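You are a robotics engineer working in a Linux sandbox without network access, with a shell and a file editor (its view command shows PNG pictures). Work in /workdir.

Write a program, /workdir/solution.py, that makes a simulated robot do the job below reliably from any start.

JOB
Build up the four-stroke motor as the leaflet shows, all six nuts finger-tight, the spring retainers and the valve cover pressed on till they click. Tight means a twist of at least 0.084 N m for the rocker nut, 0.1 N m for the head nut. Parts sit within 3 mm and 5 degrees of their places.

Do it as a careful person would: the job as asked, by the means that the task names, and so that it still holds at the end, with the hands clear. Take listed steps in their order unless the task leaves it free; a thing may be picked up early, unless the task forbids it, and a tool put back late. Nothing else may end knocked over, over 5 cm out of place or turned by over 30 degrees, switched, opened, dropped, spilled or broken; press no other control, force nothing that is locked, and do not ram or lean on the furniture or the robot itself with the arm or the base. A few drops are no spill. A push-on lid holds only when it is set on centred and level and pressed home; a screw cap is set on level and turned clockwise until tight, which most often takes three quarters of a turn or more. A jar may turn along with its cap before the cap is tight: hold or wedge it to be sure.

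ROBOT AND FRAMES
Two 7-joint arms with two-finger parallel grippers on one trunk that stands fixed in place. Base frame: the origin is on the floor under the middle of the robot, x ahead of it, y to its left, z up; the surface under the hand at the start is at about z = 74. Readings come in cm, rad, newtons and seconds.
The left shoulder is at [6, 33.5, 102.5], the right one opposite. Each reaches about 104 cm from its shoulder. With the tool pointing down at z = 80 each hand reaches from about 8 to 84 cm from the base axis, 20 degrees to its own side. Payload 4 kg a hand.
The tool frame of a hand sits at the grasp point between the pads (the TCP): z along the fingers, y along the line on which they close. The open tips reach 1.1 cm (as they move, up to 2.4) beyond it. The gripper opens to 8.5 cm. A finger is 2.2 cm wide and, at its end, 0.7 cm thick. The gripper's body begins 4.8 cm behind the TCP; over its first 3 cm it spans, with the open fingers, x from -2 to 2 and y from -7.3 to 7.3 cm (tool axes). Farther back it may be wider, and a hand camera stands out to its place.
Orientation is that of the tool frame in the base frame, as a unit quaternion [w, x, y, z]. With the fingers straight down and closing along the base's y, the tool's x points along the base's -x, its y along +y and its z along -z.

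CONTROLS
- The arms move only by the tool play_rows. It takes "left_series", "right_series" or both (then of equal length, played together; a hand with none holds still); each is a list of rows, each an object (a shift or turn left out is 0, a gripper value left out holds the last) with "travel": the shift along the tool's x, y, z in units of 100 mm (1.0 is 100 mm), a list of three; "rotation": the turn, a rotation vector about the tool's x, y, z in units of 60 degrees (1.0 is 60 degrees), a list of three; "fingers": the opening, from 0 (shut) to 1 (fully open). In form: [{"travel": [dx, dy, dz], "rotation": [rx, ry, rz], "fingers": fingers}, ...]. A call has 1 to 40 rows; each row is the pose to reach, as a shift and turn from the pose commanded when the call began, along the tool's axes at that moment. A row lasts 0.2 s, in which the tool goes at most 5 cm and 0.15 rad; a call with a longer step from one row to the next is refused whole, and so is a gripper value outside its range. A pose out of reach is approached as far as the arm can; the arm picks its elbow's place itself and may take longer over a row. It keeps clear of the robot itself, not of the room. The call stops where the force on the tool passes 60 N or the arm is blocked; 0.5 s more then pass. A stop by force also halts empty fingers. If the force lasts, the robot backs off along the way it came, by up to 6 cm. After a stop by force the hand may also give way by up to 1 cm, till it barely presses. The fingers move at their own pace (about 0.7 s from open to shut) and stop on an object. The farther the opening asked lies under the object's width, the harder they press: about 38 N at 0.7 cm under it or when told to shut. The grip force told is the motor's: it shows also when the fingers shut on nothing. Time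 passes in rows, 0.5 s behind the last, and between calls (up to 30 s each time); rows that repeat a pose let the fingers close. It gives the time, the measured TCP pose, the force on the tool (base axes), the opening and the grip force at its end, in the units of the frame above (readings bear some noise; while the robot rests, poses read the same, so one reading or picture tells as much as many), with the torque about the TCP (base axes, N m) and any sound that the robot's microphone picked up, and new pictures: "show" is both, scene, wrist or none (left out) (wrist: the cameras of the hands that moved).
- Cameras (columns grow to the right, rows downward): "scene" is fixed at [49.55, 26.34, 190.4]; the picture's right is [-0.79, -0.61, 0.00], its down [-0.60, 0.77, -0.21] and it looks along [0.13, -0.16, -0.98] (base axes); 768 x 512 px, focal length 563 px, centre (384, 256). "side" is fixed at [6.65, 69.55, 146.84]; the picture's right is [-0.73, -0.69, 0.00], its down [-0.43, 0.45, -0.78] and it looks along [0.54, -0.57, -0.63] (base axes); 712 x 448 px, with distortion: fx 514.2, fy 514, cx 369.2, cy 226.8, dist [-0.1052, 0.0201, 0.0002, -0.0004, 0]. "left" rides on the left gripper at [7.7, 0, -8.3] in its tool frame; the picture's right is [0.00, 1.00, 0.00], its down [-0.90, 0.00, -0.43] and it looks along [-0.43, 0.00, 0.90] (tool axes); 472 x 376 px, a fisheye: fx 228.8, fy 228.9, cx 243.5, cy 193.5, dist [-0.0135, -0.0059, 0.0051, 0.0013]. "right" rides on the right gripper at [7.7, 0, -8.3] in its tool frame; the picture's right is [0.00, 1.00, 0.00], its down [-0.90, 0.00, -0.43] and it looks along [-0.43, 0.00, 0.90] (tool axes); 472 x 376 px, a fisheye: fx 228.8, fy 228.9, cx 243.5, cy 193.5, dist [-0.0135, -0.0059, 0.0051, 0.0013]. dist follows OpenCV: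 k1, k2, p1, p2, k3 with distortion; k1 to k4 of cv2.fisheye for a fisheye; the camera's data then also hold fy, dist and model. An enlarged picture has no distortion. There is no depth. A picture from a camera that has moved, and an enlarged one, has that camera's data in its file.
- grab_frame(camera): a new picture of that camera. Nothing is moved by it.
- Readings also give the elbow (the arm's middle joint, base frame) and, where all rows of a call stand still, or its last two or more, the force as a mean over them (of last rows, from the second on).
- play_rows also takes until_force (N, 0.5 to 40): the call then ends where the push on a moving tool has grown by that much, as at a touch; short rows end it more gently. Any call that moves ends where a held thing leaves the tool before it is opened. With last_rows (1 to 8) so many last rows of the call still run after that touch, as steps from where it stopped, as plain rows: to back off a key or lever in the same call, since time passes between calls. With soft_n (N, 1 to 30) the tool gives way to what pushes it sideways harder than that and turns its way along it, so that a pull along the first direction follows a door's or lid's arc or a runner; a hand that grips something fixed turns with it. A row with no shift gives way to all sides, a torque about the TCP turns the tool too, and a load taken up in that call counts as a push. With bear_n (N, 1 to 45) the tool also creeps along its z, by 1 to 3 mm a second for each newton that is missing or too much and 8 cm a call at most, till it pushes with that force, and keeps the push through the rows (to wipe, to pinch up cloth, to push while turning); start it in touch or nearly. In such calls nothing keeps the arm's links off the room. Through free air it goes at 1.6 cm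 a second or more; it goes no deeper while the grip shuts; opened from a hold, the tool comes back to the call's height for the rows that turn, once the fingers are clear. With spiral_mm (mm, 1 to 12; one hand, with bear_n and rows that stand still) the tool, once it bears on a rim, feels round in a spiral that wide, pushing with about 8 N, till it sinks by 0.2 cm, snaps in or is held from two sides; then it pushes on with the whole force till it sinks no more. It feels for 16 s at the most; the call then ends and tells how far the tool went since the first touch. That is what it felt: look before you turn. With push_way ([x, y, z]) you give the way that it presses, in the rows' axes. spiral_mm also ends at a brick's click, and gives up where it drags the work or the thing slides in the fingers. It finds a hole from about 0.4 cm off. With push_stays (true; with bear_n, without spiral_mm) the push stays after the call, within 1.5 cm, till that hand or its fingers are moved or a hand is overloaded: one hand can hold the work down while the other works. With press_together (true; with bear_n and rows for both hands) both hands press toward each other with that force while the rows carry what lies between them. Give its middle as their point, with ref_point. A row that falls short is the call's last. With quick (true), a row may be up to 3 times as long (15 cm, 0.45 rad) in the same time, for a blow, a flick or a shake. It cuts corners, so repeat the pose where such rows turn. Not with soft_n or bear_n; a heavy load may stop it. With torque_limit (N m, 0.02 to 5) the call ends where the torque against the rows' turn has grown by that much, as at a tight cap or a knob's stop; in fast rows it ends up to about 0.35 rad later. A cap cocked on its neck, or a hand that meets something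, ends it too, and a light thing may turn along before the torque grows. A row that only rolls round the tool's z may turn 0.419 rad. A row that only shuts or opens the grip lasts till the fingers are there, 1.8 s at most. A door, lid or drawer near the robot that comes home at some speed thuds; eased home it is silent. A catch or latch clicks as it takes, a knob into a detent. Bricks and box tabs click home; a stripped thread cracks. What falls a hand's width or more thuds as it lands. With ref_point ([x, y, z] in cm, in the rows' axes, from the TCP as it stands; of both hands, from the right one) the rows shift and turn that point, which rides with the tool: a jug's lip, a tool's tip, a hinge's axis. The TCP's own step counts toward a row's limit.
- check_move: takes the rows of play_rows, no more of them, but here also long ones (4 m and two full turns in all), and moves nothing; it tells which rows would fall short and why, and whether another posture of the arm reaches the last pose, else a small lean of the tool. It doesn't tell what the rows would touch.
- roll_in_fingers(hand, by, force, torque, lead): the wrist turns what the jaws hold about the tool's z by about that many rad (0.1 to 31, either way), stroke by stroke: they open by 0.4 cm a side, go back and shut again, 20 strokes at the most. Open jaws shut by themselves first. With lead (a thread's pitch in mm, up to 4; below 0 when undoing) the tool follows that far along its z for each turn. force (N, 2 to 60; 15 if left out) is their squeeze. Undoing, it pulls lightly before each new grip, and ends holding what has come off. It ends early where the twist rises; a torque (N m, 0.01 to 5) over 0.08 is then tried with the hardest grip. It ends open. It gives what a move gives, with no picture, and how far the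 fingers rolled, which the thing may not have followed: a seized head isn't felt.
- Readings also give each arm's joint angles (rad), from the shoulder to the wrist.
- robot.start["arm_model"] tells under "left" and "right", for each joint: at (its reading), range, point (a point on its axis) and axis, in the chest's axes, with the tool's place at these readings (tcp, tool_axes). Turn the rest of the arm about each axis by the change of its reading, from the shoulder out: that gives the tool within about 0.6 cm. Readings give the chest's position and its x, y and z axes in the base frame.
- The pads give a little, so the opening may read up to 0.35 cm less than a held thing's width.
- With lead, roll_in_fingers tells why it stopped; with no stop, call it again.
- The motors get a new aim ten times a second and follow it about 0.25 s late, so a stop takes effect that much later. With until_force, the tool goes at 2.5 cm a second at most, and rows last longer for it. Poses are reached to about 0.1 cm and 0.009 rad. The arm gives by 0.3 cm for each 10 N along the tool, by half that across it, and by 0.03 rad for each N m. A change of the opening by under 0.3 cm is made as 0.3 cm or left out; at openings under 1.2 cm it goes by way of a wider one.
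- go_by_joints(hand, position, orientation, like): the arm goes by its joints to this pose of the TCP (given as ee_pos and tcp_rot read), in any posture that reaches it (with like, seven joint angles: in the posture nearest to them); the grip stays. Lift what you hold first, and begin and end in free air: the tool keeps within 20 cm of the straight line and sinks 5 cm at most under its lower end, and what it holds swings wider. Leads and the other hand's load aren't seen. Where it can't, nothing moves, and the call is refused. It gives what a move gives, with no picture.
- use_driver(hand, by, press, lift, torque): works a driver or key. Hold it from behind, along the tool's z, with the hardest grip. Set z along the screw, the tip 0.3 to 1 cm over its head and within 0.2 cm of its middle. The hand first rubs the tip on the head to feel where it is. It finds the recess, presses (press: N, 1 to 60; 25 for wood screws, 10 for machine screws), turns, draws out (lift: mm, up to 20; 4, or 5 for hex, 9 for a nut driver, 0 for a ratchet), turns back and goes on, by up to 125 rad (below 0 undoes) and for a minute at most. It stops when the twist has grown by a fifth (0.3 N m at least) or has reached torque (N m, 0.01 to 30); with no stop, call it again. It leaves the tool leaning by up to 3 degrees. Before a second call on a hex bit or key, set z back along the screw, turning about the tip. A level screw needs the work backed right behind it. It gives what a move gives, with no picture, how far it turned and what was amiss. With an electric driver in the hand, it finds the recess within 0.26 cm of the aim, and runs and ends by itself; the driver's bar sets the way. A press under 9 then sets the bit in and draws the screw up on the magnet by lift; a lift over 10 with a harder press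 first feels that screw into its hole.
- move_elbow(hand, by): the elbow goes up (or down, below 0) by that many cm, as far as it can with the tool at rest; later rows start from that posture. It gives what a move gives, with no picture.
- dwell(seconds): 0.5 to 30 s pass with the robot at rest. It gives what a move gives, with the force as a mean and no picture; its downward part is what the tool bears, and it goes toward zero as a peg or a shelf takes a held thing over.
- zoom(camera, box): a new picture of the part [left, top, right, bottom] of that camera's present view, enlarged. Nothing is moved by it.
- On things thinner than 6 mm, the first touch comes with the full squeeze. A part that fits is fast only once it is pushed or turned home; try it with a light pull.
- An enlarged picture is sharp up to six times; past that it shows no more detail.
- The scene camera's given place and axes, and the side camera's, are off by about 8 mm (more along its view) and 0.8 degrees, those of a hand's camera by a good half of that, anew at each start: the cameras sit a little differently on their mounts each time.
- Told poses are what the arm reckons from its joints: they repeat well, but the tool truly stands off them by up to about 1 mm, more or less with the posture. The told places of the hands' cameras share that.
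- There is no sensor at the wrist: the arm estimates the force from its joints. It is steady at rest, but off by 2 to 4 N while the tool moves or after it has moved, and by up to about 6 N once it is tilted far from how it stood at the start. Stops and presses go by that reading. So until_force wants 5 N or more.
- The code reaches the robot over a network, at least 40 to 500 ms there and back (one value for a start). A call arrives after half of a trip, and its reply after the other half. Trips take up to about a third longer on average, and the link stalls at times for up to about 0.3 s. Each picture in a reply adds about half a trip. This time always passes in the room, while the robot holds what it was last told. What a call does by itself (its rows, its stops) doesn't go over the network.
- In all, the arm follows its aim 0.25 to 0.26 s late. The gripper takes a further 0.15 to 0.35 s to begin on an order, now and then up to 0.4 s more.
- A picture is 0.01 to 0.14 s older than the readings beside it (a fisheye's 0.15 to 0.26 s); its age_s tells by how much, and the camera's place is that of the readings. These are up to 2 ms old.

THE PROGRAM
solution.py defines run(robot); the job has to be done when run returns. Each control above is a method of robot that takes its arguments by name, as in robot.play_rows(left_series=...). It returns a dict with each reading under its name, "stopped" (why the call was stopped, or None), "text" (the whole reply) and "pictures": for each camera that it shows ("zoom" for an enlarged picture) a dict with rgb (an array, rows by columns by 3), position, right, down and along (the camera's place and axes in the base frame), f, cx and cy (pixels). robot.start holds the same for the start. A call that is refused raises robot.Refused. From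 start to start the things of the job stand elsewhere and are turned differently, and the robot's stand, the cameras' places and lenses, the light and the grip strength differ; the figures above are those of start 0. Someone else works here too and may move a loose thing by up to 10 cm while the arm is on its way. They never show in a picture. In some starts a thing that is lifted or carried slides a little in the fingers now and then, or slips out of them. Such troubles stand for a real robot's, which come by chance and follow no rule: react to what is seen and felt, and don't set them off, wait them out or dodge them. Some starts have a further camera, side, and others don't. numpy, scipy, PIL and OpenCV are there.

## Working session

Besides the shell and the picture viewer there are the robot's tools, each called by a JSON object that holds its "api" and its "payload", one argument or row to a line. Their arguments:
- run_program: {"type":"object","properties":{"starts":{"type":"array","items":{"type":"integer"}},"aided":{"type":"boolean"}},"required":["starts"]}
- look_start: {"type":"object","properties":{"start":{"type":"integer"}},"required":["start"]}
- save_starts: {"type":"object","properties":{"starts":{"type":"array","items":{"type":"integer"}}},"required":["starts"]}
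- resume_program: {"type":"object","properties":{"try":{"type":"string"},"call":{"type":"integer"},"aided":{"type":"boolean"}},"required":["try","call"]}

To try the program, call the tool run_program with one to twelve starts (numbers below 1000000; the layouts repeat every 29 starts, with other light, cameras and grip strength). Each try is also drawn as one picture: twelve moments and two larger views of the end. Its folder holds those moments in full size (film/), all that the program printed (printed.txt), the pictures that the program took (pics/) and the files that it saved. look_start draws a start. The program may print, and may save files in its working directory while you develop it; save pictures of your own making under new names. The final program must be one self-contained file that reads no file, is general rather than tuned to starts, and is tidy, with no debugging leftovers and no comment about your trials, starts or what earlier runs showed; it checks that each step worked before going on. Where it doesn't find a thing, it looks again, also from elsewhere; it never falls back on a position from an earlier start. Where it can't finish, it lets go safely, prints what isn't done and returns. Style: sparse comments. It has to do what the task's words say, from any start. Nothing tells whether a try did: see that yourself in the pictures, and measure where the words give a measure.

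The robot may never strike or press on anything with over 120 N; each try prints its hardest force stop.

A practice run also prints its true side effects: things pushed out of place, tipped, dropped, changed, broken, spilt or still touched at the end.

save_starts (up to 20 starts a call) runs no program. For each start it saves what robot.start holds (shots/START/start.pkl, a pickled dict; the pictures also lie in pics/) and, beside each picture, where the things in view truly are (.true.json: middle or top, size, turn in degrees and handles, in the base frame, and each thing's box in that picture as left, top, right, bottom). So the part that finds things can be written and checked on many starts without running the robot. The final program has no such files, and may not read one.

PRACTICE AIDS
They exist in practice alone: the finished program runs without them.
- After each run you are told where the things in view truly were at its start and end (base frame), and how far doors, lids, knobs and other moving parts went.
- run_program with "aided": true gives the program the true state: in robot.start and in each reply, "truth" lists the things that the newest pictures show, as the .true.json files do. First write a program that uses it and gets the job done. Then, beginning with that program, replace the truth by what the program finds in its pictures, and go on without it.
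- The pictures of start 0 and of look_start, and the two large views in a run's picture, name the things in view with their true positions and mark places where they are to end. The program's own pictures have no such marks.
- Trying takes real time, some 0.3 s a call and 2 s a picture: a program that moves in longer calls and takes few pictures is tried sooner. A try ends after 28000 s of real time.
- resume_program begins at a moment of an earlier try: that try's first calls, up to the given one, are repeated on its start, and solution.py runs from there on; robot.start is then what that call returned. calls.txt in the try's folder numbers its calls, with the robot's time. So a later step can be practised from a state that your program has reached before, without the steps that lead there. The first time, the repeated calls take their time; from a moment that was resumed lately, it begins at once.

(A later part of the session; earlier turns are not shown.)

```bash
cd /workdir && cat src/70_job.py
```

```text
# ---------------------------------------------------------------- the job

@dataclass
class Step:
    """Seat and entry are heights over the carrier's base: where the part ends and where it starts to go on.

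    Rest is how far over its seat it lies until it is fastened. Drag is the turn that its nut will give it.
    """
    kind: Kind
    carrier: Kind
    marks: Shape
    places: list
    seat: float
    entry: float
    rest: float = 0.0
    push: float = 0.0
    astride: tuple = ()
    pitch: float = 0.0
    twist: float = 0.0
    drag: float = 0.0

    @property
    def rise(self):
        return self.entry + HOVER - self.seat - self.rest


MIDDLE, STUD_ENDS, VALVE_GEAR = [(0, 0)], stud_ends_shape(), valve_gear_shape(0.1)
STEPS = (
    Step(GASKET, BLOCK, BLOCK.shape, MIDDLE, BLOCK_TOP, BLOCK_TOP + 4.1, rest=0.35),
    Step(HEAD, BLOCK, BLOCK.shape, MIDDLE, BLOCK_TOP + 0.2, BLOCK_TOP + 4.1),
    Step(HEAD_NUT, HEAD, STUD_ENDS, STUDS, 3.0, 3.9, rest=0.7, pitch=0.125, twist=0.18),
    Step(PLATE, HEAD, VALVE_GEAR, MIDDLE, 4.4, 7.5),
    Step(ROD, PLATE, PLATE.shape, ROD_HOLES, 2.05 - ROD_LENGTH, 0.25),
    Step(SPRING, HEAD, VALVE_GEAR, VALVES, 3.0, 6.45),
    Step(RETAINER, HEAD, VALVE_GEAR, VALVES, 5.4, 6.45, rest=0.15, push=22, astride=(0.9, 0.75)),
    Step(ROCKER, HEAD, VALVE_GEAR, ROCKER_STUDS, 6.4, 7.5, drag=-0.025),
    Step(ROCKER_NUT, HEAD, VALVE_GEAR, ROCKER_STUDS, 6.65, 7.5, rest=0.65, pitch=0.1, twist=0.15),
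    Step(COVER, HEAD, VALVE_GEAR, MIDDLE, 3.0, 8.6, rest=0.3, push=25, astride=(3.2, 6.2)),
)
HOVER, PATIENCE = 1.2, 5000
SIXTH = np.pi / 3
NUDGES = ((0, 0), (0.17, 0), (-0.17, 0), (0, 0), (0, 0.14), (0, -0.14), (0.35, 0), (-0.35, 0))


class Job(Bench):
    def carrier(self, step):
        for part in self.parts:
            if part.kind is step.carrier:
                return part
        raise Trouble(f"the {step.carrier.name} is nowhere to be seen")

    @property
    def has_clicked(self):
        return any(arm.clicked for arm in self.arms)

    @property
    def is_late(self):
        return any(arm.time > PATIENCE for arm in self.arms)

    def seat(self, step, place, yaw=0.0):
        return self.carrier(step).pose @ flat(*place, step.seat, yaw)

    # ------------------------------------------------------------ fetching

    def onward(self, terrain, starts, step, place):
        """A plan that brings a part to its seat or, if it doesn't stand upright, a quarter turn nearer to that."""
        kind = step.kind
        if is_upright(starts[0]) or kind is ROD:
            seats = alike(self.seat(step, place, -step.drag).raised(step.rest), SIXTH / 6 if step.pitch else kind.period)
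            return choose(self.arms, terrain, kind, starts, seats, step)
        attitude = kind.halfway if starts[0].R[2, 2] < -0.9 else UPRIGHT
        return choose(self.arms, terrain, kind, starts, terrain.in_the_open(kind.shape, Pose(TABLE * UP) @ kind.resting(attitude)))

    def aside(self, terrain, part, like=None):
        """A plan that only moves the part into the open, turned about like the given pose."""
        goals = [goal for goal in terrain.in_the_open(part.kind.shape, part.pose) if not like or norm(rotvec(goal.R @ like.R.T)) < 0.6]
        return choose(self.arms, terrain, part.kind, alike(part.pose, part.kind.period), goals, rough=True)

    def plan(self, part, step, place):
        """The part's next move, or None, and the cost of getting it to its seat."""
        terrain = self.terrain(part)
        plan = self.onward(terrain, alike(part.pose, part.kind.period), step, place)
        cost = plan.cost if plan else np.inf
        if cost > 4 and part.kind is not GASKET and not self.is_in_holder(part) and (not plan or not part.shifted):
            later = self.onward(terrain, terrain.in_the_open(part.kind.shape, part.pose), step, place)
            first = later and later.cost + 2.5 < cost and self.aside(terrain, part, None if is_upright(part.pose) else later.start)
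            if first and first.risk + later.cost + 2.5 < cost:
                plan, cost = first, first.risk + later.cost + 2.5
        return plan, cost + 20 * max(0, SURE - part.quality)

    def shift(self, part, plan):
        if self.take(part, plan):
            part.shifted = plan.is_rough
            self.put_down(plan.goal, plan.fall)
            if plan.fall or not plan.is_rough and not is_upright(plan.goal):
                self.find_again(part)

    def raked(self, part, plan):
        """Sweeps the part toward the open if no grasp reaches it, or if it lies low and that makes for a far better one."""
        if part.kind not in SMALL or plan and (plan.risk <= 4 or part.top > TABLE + 1.55):
            return False
        terrain, best, least = self.terrain(part), None, plan.risk - 1.5 if plan else np.inf
        for stroke in itertools.islice(rakes(self.arms, terrain, part), 6):
            then = self.aside(terrain, replace(part, pose=stroke.goal))
            risk = then.risk if then else 99
            if risk < least:
                best, least = stroke, risk - 1.5
            if least < 0:
                break
        if best:
            self.rake(part, best)
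        return bool(best)

    def make_room(self, part):
        """Gets the part's nearest neighbour out of the way; if there is none, things may not be what they seem."""
        near = [other for other in self.parts if other.kind in SMALL + (PLATE, COVER, HEAD) and not other.mounted and other is not part]
        for other in sorted(near, key=lambda other: norm(other.centre - part.centre)):
            plan = norm(other.centre - part.centre) < 18 and not other.shifted and self.aside(self.terrain(other), other)
            if plan:
                return self.shift(other, plan)
        part.quality = 0
        if not self.survey():
            raise Trouble(f"there is no way to take the {part.kind.name}")

    def clear_around_block(self):
        """Moves into the open what would be hard to take once the motor has grown."""
        block = self.all_of(BLOCK)[0]
        grown = [Part(HEAD, block.pose.raised(BLOCK_TOP + 0.2)), Part(COVER, block.pose.raised(DECK))]

        def cleared(part):
            later = self.aside(self.terrain(part, adding=grown), part)
            if later and later.risk <= 1.5:
                return False
            now = self.aside(self.terrain(part), part)
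            if self.raked(part, now):
                return True
            if now and (not later or now.risk < later.risk - 1):
                self.shift(part, now)
                return True
            return False

        for _ in range(5):
            if any(kind.grips for kind in self.missing()):
                self.survey()
            near = [part for part in self.parts if part.kind in SMALL + (PLATE,) and norm((part.centre - block.centre)[:2]) < 20]
            near.sort(key=lambda part: -norm(part.centre - block.centre))
            if not sum(cleared(part) for part in near if part in self.parts and not part.shifted):
                break

    def fetch(self, step, place):
        """Ends with a part in the fingers in a hold that fits the seat; gives the plan that it follows."""
        sighted = None
        for _ in range(14):
            if self.is_late:
                break
            while not self.all_of(step.kind):
                if not self.survey():
                    raise Trouble(f"the {step.kind.name} is nowhere to be seen")
            options = [(*self.plan(part, step, place), part) for part in self.all_of(step.kind)]
            plan, _, part = min(options, key=lambda option: option[1])
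            if self.raked(part, plan):
                continue
            if not plan:
                self.make_room(part)
            elif not plan.is_final:
                self.shift(part, plan)
            else:
                if step.kind.shape.radius > 6.5 and sighted is not plan.arm:
                    sighted = plan.arm
                    self.travel(sighted, (plan.goal @ plan.hold).raised(step.rise), 8.5)
                    self.sight(sighted, step, place)
                if self.take(part, plan):
                    return plan
        raise Trouble(f"the {step.kind.name} could not be fetched")

    # ------------------------------------------------------------ fitting

    def sight(self, arm, step, place):
        """Measures the carrier from where the arm is, around the seat."""
        carrier, large = self.carrier(step), step.kind.shape.radius > 6.5
        spot = vec(*place, step.entry - (3.0 if large else 0.6))
        view = arm.look(carrier.pose(spot), 9.0 if large else 2.5 if step.marks is STUD_ENDS else 4.5)
        screens = [screen for screen in self.screens(view, carrier) if screen[0] is not BLOCK.shape]
        slack = vec(0.15, 0.15, 0, 0, 0, 0 if step.marks is STUD_ENDS else 0.01)
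        guesses = [carrier.pose] + [pose for _, pose in search(view, step.marks, [carrier.pose], 0.35, 0.04, screens, spot)]
        fits = [fit([(view, step.marks, screens)], pose, slack, reach=0.15, pivot=spot) for pose in guesses]
        quality, pose = max(((agreement(view, step.marks, pose, screens)[0], pose) for pose in fits), key=lambda item: item[0])
        if quality > PLAUSIBLE:
            shift = pose @ carrier.pose.inv()
            for part in self.parts:
                if part.mounted or part is carrier:
                    part.pose = shift @ part.pose
        return quality

    def insert(self, step, place, yaw):
        """Lowers the load onto its seat, or as far as it goes without force."""
        load, arm = self.load, self.load.arm
        entry = step.entry - step.seat

        def tool(height):
            seat = self.seat(step, place, yaw).raised(height)
            return arm.within_reach(seat @ load.hold, seat.p)

        def height():
            return load.pose.p[2] - self.seat(step, place).p[2]

        def sink():
            if height() < step.rest + 1.0 or not arm.feel(arm.aim.raised(step.rest + 0.6 - height()), 0.3):
                arm.feel(arm.aim.raised(step.rest - 0.15 - height()), 0.12)
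            return height() < step.rest + 0.13

        for attempt, (ahead, across) in enumerate(NUDGES):
            self.travel(arm, tool(entry + HOVER))
            if step.kind.shape.radius < 6.5:
                self.sight(arm, step, place)
            self.gauge()
            arm.follow(between(arm.aim, tool(entry + 0.9)) + between(tool(entry + 0.9), tool(entry + 0.55), 0.12))
            drift = (arm.aim.p - arm.pose.p) * (1, 1, 0) + ahead * np.cross(UP, arm.aim.R[:, 1]) + across * arm.aim.R[:, 1]
            arm.move(tool(entry + 0.25).moved(drift), stride=0.1)
            is_down = not arm.feel(arm.aim.raised(max(-0.85, step.rest - entry - 0.4)), 0.12) and sink() or height() < step.rest + 0.13
            if not is_down and (height() < entry - 0.5 or step.kind is HEAD or attempt > 3 and step.kind is not ROD):
                arm.bear(8, spiral_mm=3)
                is_down = sink()
            # The cover stands hardly higher on its rim than in it: only the click tells.
            if step.kind is COVER and height() < step.rest + 0.5 and attempt < 4:
                arm.bear(step.push + 7, spiral_mm=3)
                is_down = self.has_clicked
            if is_down:
                return
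            arm.move(arm.aim.raised(entry + HOVER - height()), stride=0.5)
        raise Trouble(f"the {step.kind.name} does not go on")

    def press(self, step, arm, part):
        """Pushes the part down with the fingertips, one on either side of its middle, till it clicks."""
        width, height = step.astride
        R = arm.aim.R
        tips = vec(np.clip(-15 * R[2, 0], -0.65, 0.65), 0, tip_depth(width))
        tool = Pose(part.pose(vec(0, 0, height + step.rest + 0.3)) - R @ tips, R)
        arm.fingers(width)
        arm.follow(between(arm.aim, tool.raised(1.0)) + between(tool.raised(1.0), tool, 0.25))
        for force in (step.push, step.push + 7, step.push + 14):
            if not self.has_clicked:
                arm.bear(force, 12)
        arm.move(arm.within_reach(arm.aim.raised(3.0)), stride=1.0)
        arm.settle()
        return self.has_clicked

    def start_nut(self, step):
        """Turns the held nut as far as the wrist goes; gives how far it went down, or None if it can still be lifted off."""
        arm, axis, sunk = self.load.arm, self.load.pose.p, 0.0
        lead = step.pitch / (2 * np.pi)
        arm.move(arm.aim.raised(-0.08))
        for _ in range(3):
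            angles = np.arange(0.125, min(arm.roll_left(), 5), 0.125)
            if len(angles) > 3:
                sunk += lead * arm.twist([arm.within_reach(arm.aim.turned(about_z(-a), axis).raised(-lead * a), axis + UP) for a in angles], 0.2)
        return sunk if arm.feel(arm.aim.raised(1.0), 0.12) and arm.stopped else None

    def tighten(self, step, arm, axis, sunk):
        """Runs the nut down its stud, stroke by stroke; tells whether it ends tight. Axis: the middle of its seat."""
        grip, lead = step.kind.grips[0], step.pitch / (2 * np.pi)

        def roll(pose, by, sink):
            n = int(abs(by) / 0.4) + 1
            return [pose @ flat(0, 0, sink * by * i / n, by * i / n) for i in range(n + 1)]

        def wind_back(sixths):
            tips = axis + (max(0, step.rest - sunk) + grip.floor + 0.05) * UP
            upright = arm.within_reach(Pose(tips + tip_depth(grip.width) * UP, downward(arm.aim.yaw + np.pi)), tips + 0.4 * UP)
            arm.fingers(grip.width + 0.7)
            arm.follow(between(arm.aim, upright, 0.5)[:-1] + roll(upright, -SIXTH * sixths, 0))

        arm.fingers(grip.width + 0.7)
        arm.settle()
        askew = False
        for _ in range(20):
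            wind_back(int((5.25 - arm.roll_left()) / SIXTH) - 0.5 * askew)
            arm.fingers(grip.width - 0.2)
            axis = axis + 0.7 * arm.pose.R[:, 1] * ((arm.pose.p - arm.aim.p) @ arm.pose.R[:, 1])
            sunk += lead * arm.twist(roll(arm.aim, arm.roll_left(), lead), 0.15)
            askew = arm.width > grip.width + 0.1
            if (arm.stopped or askew) and sunk > step.rest - 0.1 or sunk > step.rest + 0.25:
                break
        wind_back(round(arm.posture(arm.aim).roll / SIXTH))
        firm = 0
        for _ in range(12):
            arm.note(arm.robot.roll_in_fingers(hand=arm.side, by=4.0, lead=10 * step.pitch, torque=step.twist))
            rolled = float(re.search(r"fingers rolled: (\S+)", arm.text)[1])
            firm = firm + 1 if "rose to the torque" in (arm.stopped or "") and rolled < 0.5 else 0
            if firm == 2 or "hold nothing" in (arm.stopped or ""):
                break
        arm.move(arm.within_reach(arm.aim.raised(3.0)), stride=0.8)
        arm.settle()
        return firm == 2

    def fasten(self, step, arm, part, axis, sunk):
        if step.pitch and not self.tighten(step, arm, axis, sunk):
            raise Trouble(f"the {part.kind.name} does not get tight")
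        if step.push and not self.press(step, arm, part):
            raise Trouble(f"the {part.kind.name} does not click")

    def check(self, arm, part, least=PLAUSIBLE):
        """How high the part is seen over its seat; infinite if it isn't seen there."""
        shape = part.kind.shape
        view = arm.look(part.pose(10 * UP), 4.5) if part.kind is ROD else arm.look(part.centre, shape.radius + 1.5)
        screens = self.screens(view, part)
        yaws = np.arange(4) * SIXTH / 4 if part.kind.period == SIXTH else [0]
        guesses = [part.pose @ flat(0, 0, z, yaw) for z in (0, 0.3, 0.6) for yaw in yaws]
        fits = [fit([(view, shape, screens)], pose, vec(0.08, 0.08, 0.2, 0.01, 0.01, 0.1), reach=0.25) for pose in guesses]
        quality, pose = max(((agreement(view, shape, pose, screens)[0], pose) for pose in fits), key=lambda item: item[0])
        offset = part.pose.inv() @ pose
        if quality < least or norm(offset.p[:2]) > 0.45:
            return np.inf
        if part.kind in (HEAD, PLATE):
            part.pose = part.pose @ flat(*offset.p[:2], 0, offset.yaw)
        return offset.p[2]

    # ------------------------------------------------------------ seeing a step through

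    def put_on(self, step, place):
        plan = self.fetch(step, place)
        part, arm, yaw = self.load.part, plan.arm, (self.carrier(step).pose.inv() @ plan.goal).yaw
        for each in self.arms:
            each.clicked = False
        for _ in range(3):
            self.insert(replace(step, rest=step.rest + plan.fall), place, yaw)
            sunk = self.start_nut(step) if step.pitch else 0.0
            if sunk is not None:
                break
        else:
            raise Trouble(f"the {part.kind.name} does not take the thread")
        seat, part.mounted = self.seat(step, place, yaw), True
        axis = vec(*self.load.pose.p[:2], seat.p[2])
        if step.pitch:
            part.pose, arm.load = seat, None
            self.parts.append(part)
        else:
            self.let_go(seat, 0.6)
        self.fasten(step, arm, part, axis, sunk)
        if self.check(arm, part) > 0.4:
            raise Trouble(f"the {part.kind.name} is not seen on its seat")

    def revisit(self, step, place, part):
        """Has another look at a part that was left on its seat and fastens it, or starts afresh if it is gone."""
        terrain = self.terrain(part)
        plan = self.onward(terrain, terrain.in_the_open(part.kind.shape, part.pose), step, place)
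        if not plan:
            raise Trouble(f"there is no way to the {part.kind.name}")
        opening = plan.grip.width + 0.6
        self.travel(plan.arm, self.stand_off(part, plan.goal @ plan.hold, opening).raised(step.rest), opening)
        if step.kind.shape.radius < 6.5:
            self.sight(plan.arm, step, place)
        height = self.check(plan.arm, part)
        if height < step.rest + 0.4 and (step.kind is not COVER or self.has_clicked):
            return self.fasten(step, plan.arm, part, part.pose.p, step.rest - np.clip(height, 0, step.rest))
        part.pose, part.mounted = part.pose.raised(step.rest), False
        if not self.locate(plan.arm, part):
            self.find_again(part)
        self.put_on(step, place)

    def mount(self, step, place):
        for part in self.all_of(step.kind, mounted=True):
            if norm(part.pose.p - self.seat(step, place).p) < 1:
                return self.revisit(step, place, part)
        if step.kind is HEAD:
            self.clear_around_block()
        self.put_on(step, place)

    def recover(self, step, place, attempt):
        """Frees the hands after a mishap, and looks for what has gone astray: it may have fallen onto its seat."""
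        self.free_hands()
        arm = next((arm for arm in self.arms if arm.dropped), None)
        if not self.all_of(BLOCK) or not arm and attempt % 3 == 2:
            self.survey()
        if arm:
            part, arm.dropped = arm.dropped, None
            seated = replace(part, pose=self.seat(step, place, (self.carrier(step).pose.inv() @ part.pose).yaw), mounted=True)
            if part.kind is step.kind and norm((part.pose.p - seated.pose.p)[:2]) < 0.6 and self.check(arm, seated, SURE) < step.rest + 0.4:
                return self.parts.append(seated)
            part.pose = flat(*part.centre[:2], TABLE) @ part.kind.resting(part.kind.laid_out)
            self.parts.append(part)
            self.find_again(part)

    def persist(self, step, place):
        for attempt in range(8):
            try:
                if attempt:
                    self.recover(step, place, attempt)
                return self.mount(step, place)
            except Exception as trouble:
                reason = str(trouble)
            if self.is_late:
                break
        raise Trouble(reason)


def run(robot):
    job, left = Job(robot), [(step, place) for step in STEPS for place in step.places]
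    try:
        job.wake()
        while left:
            job.persist(*left[0])
            left.pop(0)
    except (Trouble, robot.Refused) as trouble:
        print(f"Stopped: {trouble}. Not done: {', '.join(step.kind.name for step, _ in left)}.")
    if not job.withdraw():
        print("The hands could not be brought clear.")
```

View /workdir/v/a.png

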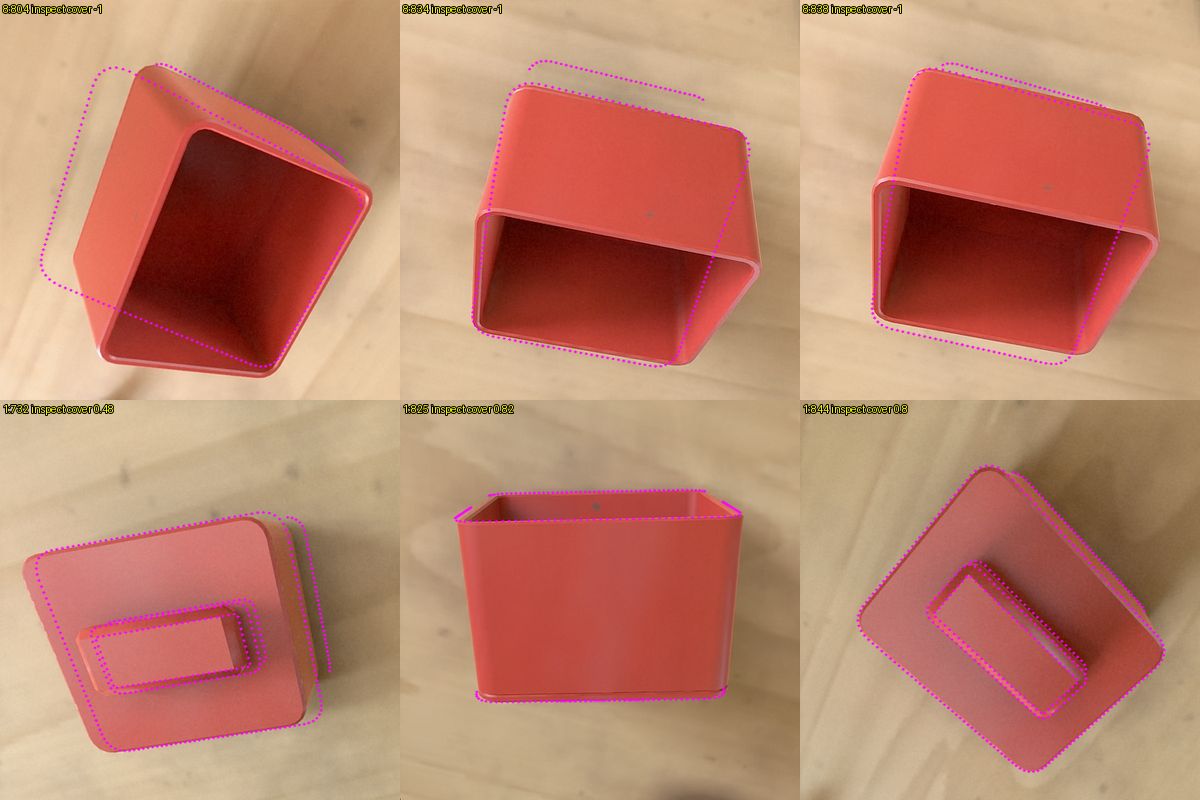

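```bash
cd /workdir && cat src/17_kinds.py src/60_bench.py
```

```text
# ---------------------------------------------------------------- the parts

UPRIGHT = Pose()
ON_ITS_SIDE, ON_ITS_END = ALONG_X, ALONG_Y


@dataclass(eq=False)
class Grip:
    """Where the pads take a part that lies in this attitude. They close along the y of its axes and stay above the floor.

    Slant is the most that the hand may lean at the seat. Skew and sway are how far the pads may be turned or tipped
    against the part when it is only moved aside; angles in degrees. Fall is how far over its rest it may be let go.
    """
    centre: tuple
    axes: np.ndarray
    width: float
    floor: float
    slant: float = -1
    pinch: float = 0.8
    gap: float = 1.0
    skew: float = 0
    sway: float = 0
    attitude: Pose = UPRIGHT
    fall: float = 0.0

    @property
    def turning(self):
        return self.attitude is not UPRIGHT

    @property
    def asked(self):
        return max(0, self.width - self.pinch)

    @property
    def least(self):
        """The opening under which the pads hold nothing."""
        return max(self.asked + 0.1, self.width - 0.35)


@dataclass(eq=False)
class Kind:
    """Halfway is the attitude in which a part that lay upside down is put down, to be taken anew."""
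    name: str
    count: int
    colour: str
    size: float
    shape: Shape
    period: float = 2 * np.pi
    grips: tuple = ()
    laid_out: Pose = UPRIGHT
    fallen: tuple = ()
    halfway: Pose = ON_ITS_SIDE

    @property
    def attitudes(self):
        return self.laid_out, *self.fallen

    def resting(self, attitude):
        """The pose over the table's origin in which it rests in that attitude."""
        corners = attitude(self.shape.corners)
        middle = attitude(self.shape.centre)
        return attitude.moved(vec(-middle[0], -middle[1], attitude.p[2] - corners[:, 2].min()))

    def ground(self, pose):
        """The height of what it rests on in that pose, not counting a stand of its own."""
        return max(TABLE, pose(self.shape.corners)[:, 2].min() - self.laid_out.p[2])

    def guesses(self, spot, attitude, grain):
        period = self.period if abs(attitude.R[2, 2]) > 0.9 else 2 * np.pi
        yaws = np.linspace(0, period, max(1, int(period * self.shape.radius / grain / 2.2)), endpoint=False)
        return [flat(*spot, yaw) @ self.resting(attitude) for yaw in yaws]


@dataclass(eq=False)
class Part:
    kind: Kind
    pose: Pose
    quality: float = 0.0
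    mounted: bool = False
    shifted: bool = False
    inspected: bool = False

    @property
    def body(self):
        return self.kind.shape, self.pose

    @property
    def centre(self):
        return self.pose(self.kind.shape.centre)

    @property
    def top(self):
        return self.pose(self.kind.shape.corners)[:, 2].max()

    @property
    def ground(self):
        return self.kind.ground(self.pose)


ALONG, ACROSS, ENDWAYS = np.eye(3), about_z(np.pi / 2), turn(np.pi / 2 * EX)
BLOCK = Kind("block", 1, "grey", 8.5, block_shape())
HOLDER = Kind("rod holder", 1, "pale", 3.0, Shape(0.2).prism(oblong(-3.9, 3.9, -1.8, 1.8), 0, 3.6), np.pi)
GASKET_STAND = Kind("gasket stand", 1, "pale", 5.0, Shape(0.2).prism(oblong(-4.5, 4.5, -4.5, 4.5), -1.6, -0.4))
PEG_STAND = Kind("peg stand", 1, "pale", 2.2, Shape(0.2).prism(oblong(-2.2, 2.2, -2.2, 2.2), 0, 1.2).peg(0, 0, 0.6, 1.2, 3.0), np.pi / 2)
BALL = Kind("ball", 1, "foreign", 9.5, ball_shape(BALL_RADIUS), 0)
LEAFLET = Kind("leaflet", 2, "foreign", 21.0, leaflet_shape())
GASKET = Kind("gasket", 1, "green", 6.0, gasket_shape(), laid_out=UPRIGHT.raised(1.6), fallen=(UPRIGHT,), grips=(
    Grip((0, 3.14, 0.25), ALONG, 3.9, -0.3, 9, pinch=0.4, gap=0.9),
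    *(Grip((x, -1.3, 0.25), ACROSS, 3.82, -0.3, 9, pinch=0.4, gap=0.9) for x in (-4.38, 4.38))))
HEAD = Kind("head", 1, "grey", 6.5, head_shape(), grips=(
    Grip((0, 0.3, 3.8), ALONG, 2.8, 3.2, 4, gap=1.4),
    Grip((0, 0.3, 4.0), ACROSS, 5.4, 3.6, 12)))
HEAD_NUT = Kind("head nut", 4, "grey", 0.85, head_nut_shape(), np.pi / 3, fallen=(Pose(R=turn(1.7 * EY)), UPSIDE_DOWN), grips=(
    Grip((0, 0, 1.2), ACROSS, 1.3, 0.7, 6, pinch=0.3, gap=1.1, skew=30, sway=24),
    Grip((0, 0, 1.3), ALONG, 1.5, 0.15, pinch=0.5, skew=30, sway=12, attitude=ON_ITS_SIDE, fall=0.4),
    Grip((0, 0, 0.1), ALONG, 1.65, 0.15, pinch=0.7, skew=30, sway=18, attitude=UPSIDE_DOWN)))
PLATE = Kind("guide plate", 1, "brass", 2.7, plate_shape(), grips=(
    Grip((0, 0.75, 1.15), ALONG, 0.3, 0.5, 20, gap=1.3, skew=30, sway=12),))
ROD = Kind("push rod", 2, "grey", 1.4, rod_shape(), 0, laid_out=ON_ITS_SIDE, grips=(
    Grip((0, 0, 10.55), ALONG, 0.6, 9.6, 45, gap=1.6),
    Grip((0, 0, 10.4), ALONG, 0.6, 9.4, 55, gap=1.4, skew=10, attitude=ON_ITS_SIDE, fall=1.2)))
SPRING = Kind("spring", 2, "blue", 1.1, Shape(0.1).peg(0, 0, 1.0, 0, 2.4).hole(0, 0, 0.72, 0, 2.4), 0, fallen=(ON_ITS_SIDE,), grips=(
    Grip((0, 0, 1.85), ALONG, 2.0, 1.3, 16, pinch=0.3, sway=24),
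    Grip((0, 0, 1.5), ALONG, 2.0, 0.15, pinch=0.3, skew=20, sway=12, attitude=ON_ITS_SIDE)))
RETAINER = Kind("retainer", 2, "brass", 1.05, retainer_shape(), 0, fallen=(ON_ITS_SIDE, UPSIDE_DOWN), halfway=Pose(R=turn(1.23 * EY)), grips=(
    Grip((0, 0, 0.4), ALONG, 2.1, 0.2, 9),
    Grip((0, 0, 0.55), ALONG, 2.1, 0.1),
    *(Grip((0, 0, 0.3), ALONG, 2.1, 0.1, attitude=attitude, fall=1.1) for attitude in (ON_ITS_SIDE, UPSIDE_DOWN))))
ROCKER = Kind("rocker", 2, "grey", 1.9, rocker_shape(), np.pi, fallen=(ON_ITS_SIDE, UPSIDE_DOWN), grips=(
    Grip((0, 0, 0.75), ACROSS, 1.7, 0.2, 20, skew=20, sway=18),
    Grip((0, 0, 0.45), ALONG, 6.4, 0.1),
    *(Grip((-0.25, 0, 0.15), ALONG, 6.4, 0.1, skew=10, attitude=attitude, fall=1.1) for attitude in (ON_ITS_SIDE, UPSIDE_DOWN))))
ROCKER_NUT = Kind("rocker nut", 2, "brass", 0.9, rocker_nut_shape(), np.pi / 3, laid_out=ON_ITS_SIDE, fallen=(UPRIGHT, UPSIDE_DOWN), grips=(
    Grip((0, 0, 1.55), ACROSS, 1.3, 1.12, 6, pinch=0.3, gap=1.1, skew=30, sway=18),
    Grip((0, 0, 1.43), ALONG, 1.5, 0.15, pinch=0.5, skew=30, sway=12, attitude=ON_ITS_SIDE),
    Grip((0, 0, 0.95), ENDWAYS, 1.89, 0.15, pinch=0.5, skew=30, sway=18, attitude=ON_ITS_SIDE),
    Grip((0, 0, 0.35), ALONG, 1.3, 0.15, pinch=0.6, gap=1.3, skew=30, sway=12, attitude=UPSIDE_DOWN)))
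COVER = Kind("cover", 1, "red", 4.8, cover_shape(), np.pi, fallen=(ON_ITS_SIDE, ON_ITS_END, UPSIDE_DOWN), grips=(
    Grip((0, 0, 6.9), ACROSS, 2.4, 6.35, 25, gap=1.4),
    Grip((0, 0, 7.3), ALONG, 5.6, 6.35, gap=1.4, attitude=ON_ITS_SIDE),
    Grip((0, 0, 7.3), ACROSS, 2.4, 6.35, gap=1.4, attitude=ON_ITS_END),
    Grip((0, 4.37, 0.8), ALONG, 0.3, 0, gap=1.6, attitude=UPSIDE_DOWN)))
LARGE, SMALL = (BLOCK, HEAD, GASKET, COVER, PLATE, HOLDER, PEG_STAND), (ROCKER, SPRING, RETAINER, ROCKER_NUT, HEAD_NUT)


# ---------------------------------------------------------------- the bench

# Stations from which the table is surveyed: the tool's x, its tilt, and the x of the square that it looks at.
ROWS = ((44, 0.0, 46), (58, 0.15, 63), (79, 0.5, 79))
COLUMNS = {"left": (50, 30, 10), "right": (-46, -28, -10)}
STATIONS = [(side, y, *row) for side in COLUMNS for i, row in enumerate(ROWS) for y in COLUMNS[side][::-1 if i % 2 else 1]]
SIDESTEPS = ((0, 0), (-4, 7), (-3, -7), (0, 3), (-6, -2))
CARRYING_HEIGHT, BERTH = 2.6, level(ring(5, 8), 0)
SURE, LIKELY, PLAUSIBLE = 0.5, 0.42, 0.3


@dataclass
class Load:
    """A part in the fingers. The part's own pose stays the one from which it was taken."""
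    part: Part
    arm: Arm
    grip: Grip
    hold: Pose

    @property
    def pose(self):
        return self.arm.pose @ self.hold.inv()


class Bench:
    """What is known to lie on the table, and the ways to look at it and move it."""

    def __init__(self, robot):
        self.arms = [Arm(robot, side) for side in COLUMNS]
        self.parts, self.stands, self.doubts, self.misses = [], [], [], []
        self.clutter, self.sidesteps = None, list(SIDESTEPS)

    @property
    def load(self):
        return next((arm.load for arm in self.arms if arm.load), None)

    def all_of(self, kind, mounted=False):
        return [part for part in self.parts if part.kind is kind and part.mounted == mounted]

    def terrain(self, without=None, adding=()):
        return Terrain(self.clutter, [part for part in (*self.parts, *self.stands, *adding) if part is not without], self.misses)

    def screens(self, view, part):
        """All that may hide the part in this view."""
        near = [other.body for other in self.parts if other is not part
                and norm(other.centre - part.centre) < other.kind.shape.radius + part.kind.shape.radius + 5]
        held = [(self.load.part.kind.shape, self.load.pose)] if self.load and self.load.part is not part else []
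        return near + held + [view.hand]

    # ------------------------------------------------------------ getting about

    def wake(self):
        for arm in self.arms:
            arm.unfold(Pose((44, 42 * arm.sign, 106), downward(arm.sign * np.pi / 2)))
        for arm in self.arms:
            for x, y in ((50, 44), (42, 30), (44, 14)):
                arm.follow(arm.route(arm.aim, Pose((x, y * arm.sign, 104), downward(np.pi))))
                if arm.calibrate():
                    break
            else:
                raise Trouble(f"the {arm.side} camera does not show the fingers")
            arm.follow(arm.route(arm.aim, arm.home), 8.5)

    def travel(self, arm, goal, width=None):
        """Goes over all that stands in the way, no higher than it must. Over open table a load is kept low."""
        for other in self.arms if goal is not arm.home else ():
            if other is not arm or arm.is_tangled and not arm.load:
                self.retire(other)
        path = arm.route(arm.aim, goal) if self.clutter is None else self.way(arm, goal, width)
        arm.follow(path, width)
        arm.settle()

    def way(self, arm, goal, width):
        terrain = self.terrain()
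        body = [finger_shape(round(w, 1)).skin[::3] for w in (arm.width, width or arm.width)] + [wrist_points()]
        if arm.load:
            body.append(arm.load.hold.inv()(arm.load.part.kind.shape.skin[::3]))
        body = np.vstack(body)
        lowest = max(arm.pose.p[2], goal.p[2])
        if norm((goal.p - arm.pose.p)[:2]) > 6:
            loose = [part.top for part in self.parts if part.kind.grips and not part.mounted]
            lowest = max(lowest, max(loose, default=TABLE) + 0.5 - min((body @ pose.R[2]).min() for pose in (arm.pose, goal)))

        def excess(poses, layer, room):
            return max(0, room + max(terrain.depth(arm.within_reach(pose)(body), layer) for pose in poses))

        def gate(pose, height):
            ends = [pose.moved(way * (height - pose.p[2]) / way[2]) for way in (UP, pose.R[:, 2])]
            return min(((3 * excess(between(pose, end, 1.5), 2, 0) + excess([end], -1, 1), end) for end in ends), key=lambda item: item[0])

        def lowered(pose):
            low = arm.within_reach(pose.raised(min(0, TABLE + CARRYING_HEIGHT - pose(body)[:, 2].min())))
            return low if arm.load and terrain.depth(low(body) + BERTH[:, None], -1).max() < 0 else arm.within_reach(pose)

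        ways = []
        for height in np.arange(lowest, max(lowest, 109) + 1, 2.0):
            (leaving, up), (arriving, down) = gate(arm.pose, height), gate(goal, height)
            detour = [pose.moved(min(0, 56 - pose.p[0]) * EX) for pose in (up, down)]
            for corners in ([up, down], [up, *detour, down]):
                risk = leaving + arriving + excess(arm.route(*corners, fineness=2), -1, 1)
                ways.append((10 * risk + height + len(corners), corners))
            if min(cost for cost, _ in ways) <= height + 4:
                break
        corners = min(ways, key=lambda way: way[0])[1]
        path = [lowered(pose) for pose in arm.route(arm.aim, *corners, goal)[:-1]]
        path = [b for a, b in zip([arm.aim] + path, path) if not np.allclose(a(BERTH), b(BERTH), atol=0.01)] + [arm.within_reach(goal)]
        return [pose for a, b in zip([arm.aim] + path, path) for pose in between(a, b)]

    def retire(self, arm):
        """Brings the empty hand home; by the joints if the arm is tangled, or stuck high up."""
        try:
            if slant(arm.aim) > 35 and arm.aim.p[2] < TABLE + 12:
                arm.follow(self.way(arm, arm.aim.turned(turn(-lean(arm.aim))).raised(8), None))
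            if not arm.is_at(arm.home, 2):
                self.travel(arm, arm.home)
        except Trouble:
            if arm.pose.p[2] < TABLE + 24:
                raise
        if arm.is_tangled or not arm.is_at(arm.home, 2):
            arm.unfold(arm.home)

    # ------------------------------------------------------------ looking

    def photograph(self, stations, dx=0, dy=0):
        views = []
        for side, y, x, tilt, middle in stations:
            arm = next(arm for arm in self.arms if arm.side == side)
            self.travel(arm, Pose((x + dx, y + dy, 106), downward(np.pi, tilt)), 8.5)
            views.append(arm.overview(middle, y + dy, 21))
        return views

    def missing(self):
        return [kind for kind in LARGE + SMALL + (ROD,) if sum(part.kind is kind for part in self.parts) < kind.count]

    def take_stock(self, views):
        """Adds the best candidates for all that is missing. Once the work has begun, each must bear a close look."""
        untouched = self.clutter is None
        for group in ([BLOCK], [HEAD], [GASKET], [COVER], [PLATE], [HOLDER, PEG_STAND], [ROD], SMALL):
            offers = [part for kind in group if kind in self.missing() for part in candidates(views, kind, self.parts, untouched)]
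            refuted = len(self.doubts)
            for part in sorted(offers, key=lambda part: -part.quality):
                doubted = sum(other.kind is part.kind and norm((other.centre - part.centre)[:2]) < 1.5 for other in self.doubts)
                if part.quality < 0.25 + 0.2 * doubted or len(self.doubts) > refuted + 2:
                    continue
                if part.kind in self.missing() and not any(overlap(part, other) for other in self.parts):
                    self.parts.append(part)
                    if not untouched and part.kind.grips and not self.is_in_holder(part):
                        self.inspect(part)

    def survey(self):
        """Looks over the whole table, from other places than before; tells whether there were any left."""
        if not self.sidesteps:
            return False
        views = self.photograph(STATIONS, *self.sidesteps.pop(0))
        self.parts = [part for part in self.parts if part.mounted or part.quality > SURE or part.kind is BLOCK]
        far = [view for view in views if view.pose.p[0] > 60]
        self.parts += [] if self.all_of(BALL) else find_ball(far)
        self.parts += [] if self.all_of(LEAFLET) else find_leaflets(far)
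        self.take_stock(views)
        self.clutter = clutter_map(views, self.parts)
        return True

    def is_in_holder(self, part):
        return part.kind is ROD and is_upright(part.pose) and not part.mounted and bool(self.all_of(HOLDER))

    def find_again(self, part):
        """Looks for a part that may have moved: first where it was, then from the nearest stations."""
        if self.is_in_holder(part):
            self.parts = [other for other in self.parts if other.kind is not HOLDER and not self.is_in_holder(other)]
        elif self.inspect(part):
            return
        nearest = sorted(STATIONS, key=lambda station: norm(vec(station[4], station[1]) - part.centre[:2]))[:4]
        self.take_stock(self.photograph([station for station in STATIONS if station in nearest]))

    def match(self, view, part, guesses, radius, slack=ON_TABLE, **options):
        """The quality and the pose of the best of the guesses, once they are slid about and drawn onto the picture."""
        shape, screens = part.kind.shape, self.screens(view, part)
        ranked = search(view, shape, guesses, radius, np.clip(0.02 * max(shape.radius, radius), 0.04, 0.1), screens)
        seen = [Part(part.kind, fit([(view, shape, screens)], pose, slack, reach=0.2, **options)) for _, pose in ranked[:3]]
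        return max(((rating(view, one, screens), one.pose) for one in seen), key=lambda item: item[0], default=(0, part.pose))

    def inspect(self, part):
        """Looks from close above at a part that may have rolled or turned over, and forgets it if it isn't there."""
        kind, (arm, tool) = part.kind, vantage(self.arms, self.terrain(), part)
        if tool:
            self.travel(arm, tool, 8.5)
            spot = vec(*part.centre[:2], part.ground)
            for radius, least in ((np.clip(1.2 * kind.shape.radius, 4, 6.5), PLAUSIBLE), (0.6, LIKELY)):
                view = arm.look(part.centre, kind.shape.radius + radius)
                found = [self.match(view, part, kind.guesses(spot, attitude, max(0.07, 0.025 * kind.shape.radius)), radius) for attitude in kind.attitudes]
                quality, pose = max(found, key=lambda item: item[0] + 0.05 * is_upright(item[1]))
                if quality < least:
                    break
                part.pose, part.quality, part.inspected = pose, quality, True
                spot[:2] = part.centre[:2]
            else:
                return True
        self.parts.remove(part)
        self.doubts.append(part)
        return False

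    def locate(self, arm, part):
        """Takes a close look at a resting part; tells whether it may still be about where and how it was last seen."""
        shape, backed = part.kind.shape, False
        if self.is_in_holder(part):
            holder = self.all_of(HOLDER)[0]
            within = holder.pose.inv() @ part.pose
            backed = self.locate(arm, holder)
            part.pose = holder.pose @ within
            prior = flat(*part.pose.p, part.pose.yaw)
            guesses = [prior.turned(turn(vec(a, b, 0))) for a, b in itertools.product(np.linspace(-0.06, 0.06, 5), repeat=2)]
            options = dict(radius=0.2, slack=vec(0.08, 0.08, 0.02, 0.05, 0.05, 0), pivot=vec(0, 0, 0), prior=prior)
        else:
            spread = 0 if not part.kind.period and is_upright(part.pose) else min(0.5, 0.9 / shape.radius)
            guesses = [part.pose.turned(about_z(yaw), part.centre) for yaw in np.unique(np.linspace(-spread, spread, 9))]
            options = dict(radius=1.2)
        view = arm.look(part.centre, shape.radius + 1.2)
        if in_sight(view, part, self.screens(view, part)) < 0.25:
            return True
        quality, pose = self.match(view, part, guesses, **options)
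        # A part that has fallen over still gives a fair match.
        is_there = quality > (SURE if part.kind.fallen and not part.inspected else PLAUSIBLE)
        if is_there:
            part.pose, part.quality = pose, quality
        return backed or is_there

    def gauge(self):
        """Measures how the load sits in the fingers."""
        load, arm = self.load, self.load.arm
        shape, expected = load.part.kind.shape, load.pose
        view = arm.look(expected(shape.centre), shape.radius + 0.6)
        sights, pivot = [(view, shape, [view.hand])], vec(*load.grip.centre)
        slack = vec(0.08, 0.03, 0.12, 0.015, 0.06, 0.015)
        swings = np.linspace(-1, 1, 7) * min(0.3, 0.6 / shape.radius)
        guesses = [expected.turned(turn(angle * arm.pose.R[:, 1]), expected(pivot)).raised(-drop)
                   for angle in swings for drop in (-0.3, 0, 0.3, 0.6)]
        guesses.sort(key=lambda pose: -agreement(view, shape, pose, [view.hand])[0])
        fits = [fit(sights, pose, slack, arm.pose.R, 0.25, pivot) for pose in [expected] + guesses[:3]]
        scores = [agreement(view, shape, pose, [view.hand])[0] for pose in fits]
        drifts = [np.linalg.norm(pose(shape.corners) - expected(shape.corners), axis=1).max() for pose in fits]
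        best = int(np.argmax(vec(0.04, 0, 0, 0) + scores - 0.1 * vec(*drifts)))
        if scores[best] > 0.2:
            load.hold = fits[best].inv() @ arm.pose
        return scores[best]

    # ------------------------------------------------------------ taking and putting down

    @staticmethod
    def stand_off(part, tool, opening):
        """The tool's pose over a part, from which it is looked at and taken."""
        way = UP - tool.R[:, 1] * tool.R[2, 1]
        clear = max(2.5, part.top + 1.2 - tool(finger_shape(round(opening, 1)).corners)[:, 2].min())
        return tool.moved(way * clear / way[2])

    def descend(self, arm, above, tool):
        """Lowers the empty hand with care; tells whether it got down."""
        way = unit(tool.p - above.p)
        near = tool.moved(-way * min(2.0, 0.7 * norm(above.p - tool.p)))
        arm.follow([arm.within_reach(pose) for pose in between(arm.aim, above) + between(above, near, 0.6)])
        blocked = arm.feel(tool, 0.3, 8) and (tool.p - arm.pose.p) @ way > 0.3
        if blocked:
            arm.move(arm.within_reach(above))
        return not blocked

    def take(self, part, plan):
        """Goes to the part, looks, and lifts it if the plan still fits; tells whether it is held."""
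        arm, grip, part.pose = plan.arm, plan.grip, plan.start
        self.travel(arm, self.stand_off(part, part.pose @ plan.grasp, plan.opening), plan.opening)
        if not self.locate(arm, part):
            self.find_again(part)
            return False
        tool = part.pose @ plan.grasp
        moved = norm(tool.p - (plan.start @ plan.grasp).p)
        if moved > 0.8 or moved > 0.15 and not self.terrain(part).room(stack([tool]), plan.opening)[0]:
            return False
        above, is_flat = self.stand_off(part, tool, plan.opening), part.top < TABLE + 0.3
        if self.descend(arm, above, tool.raised(-0.15 * is_flat)):
            arm.fingers(grip.asked)
            if grip.least < arm.width < grip.width + (0.7 if plan.is_rough else 0.3):
                self.parts.remove(part)
                self.stands += [Part(GASKET_STAND, part.pose)] if part.kind is GASKET and not self.stands else []
                arm.load = Load(part, arm, grip, plan.hold @ Pose(tool.inv()(arm.pose.p) * (1, 0, 1)))
                arm.follow([arm.within_reach(pose) for pose in between(arm.aim, arm.aim.raised(4.0 if part.kind is ROD else 1.5), 0.6)])
                return True
            arm.fingers(plan.opening)
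            arm.move(arm.within_reach(above))
        self.misses.append(tool)
        self.find_again(part)
        return False

    def let_go(self, pose, gap=None):
        """Opens the fingers and draws them off the part, which stays at the pose."""
        load, arm = self.load, self.load.arm
        load.part.pose, load.part.inspected, arm.load = pose, False, None
        self.parts.append(load.part)
        opening = max(arm.width, load.grip.width) + (gap or load.grip.gap)
        arm.fingers(opening)
        arm.follow([arm.within_reach(pose) for pose in between(arm.aim, self.stand_off(load.part, arm.aim, opening), 0.6)])
        arm.settle()

    def put_down(self, goal, fall=0.0):
        load, arm = self.load, self.load.arm
        rim = max(0, self.terrain().depth(goal(load.part.kind.shape.corners), 0))
        self.travel(arm, (goal @ load.hold).raised(fall + rim + 2.0))
        self.gauge()
        arm.move((goal @ load.hold).raised(fall + rim + 0.9))
        arm.feel((goal @ load.hold).raised(fall - 0.1), 0.15)
        self.let_go(goal)

    def rake(self, part, stroke):
        arm, before = stroke.arm, part.centre
        self.travel(arm, self.stand_off(part, stroke.tool, 0), 0)
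        if self.locate(arm, part):
            if norm(part.centre - before) > 0.6:
                return
            tool = stroke.tool.moved(part.centre - before)
            if self.descend(arm, self.stand_off(part, tool, 0), tool):
                arm.feel(tool.moved(stroke.shift), 0.3, 12)
                part.pose = part.pose.moved((arm.pose.p - tool.p) * (1, 1, 0))
                arm.move(arm.within_reach(arm.aim.raised(3.0)), stride=1.0)
        self.find_again(part)

    def free_hands(self):
        """Puts a load back where it was, and draws the fingers off whatever they were at."""
        for arm in self.arms:
            arm.settle()
            arm.unwind()
            if arm.load:
                self.put_down(arm.load.part.pose)
            elif not arm.is_at(arm.home, 2):
                arm.fingers(min(8.5, arm.width + 0.6))
                with suppress(Trouble):
                    arm.move(arm.within_reach(arm.aim.raised(3.0)), stride=0.6)
                arm.settle()

    def withdraw(self):
        """Tells whether both hands got home, empty."""
        for _ in range(3):
            with suppress(Exception):
                self.free_hands()
                for arm in self.arms:
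                    self.retire(arm)
                return True
        return False
```

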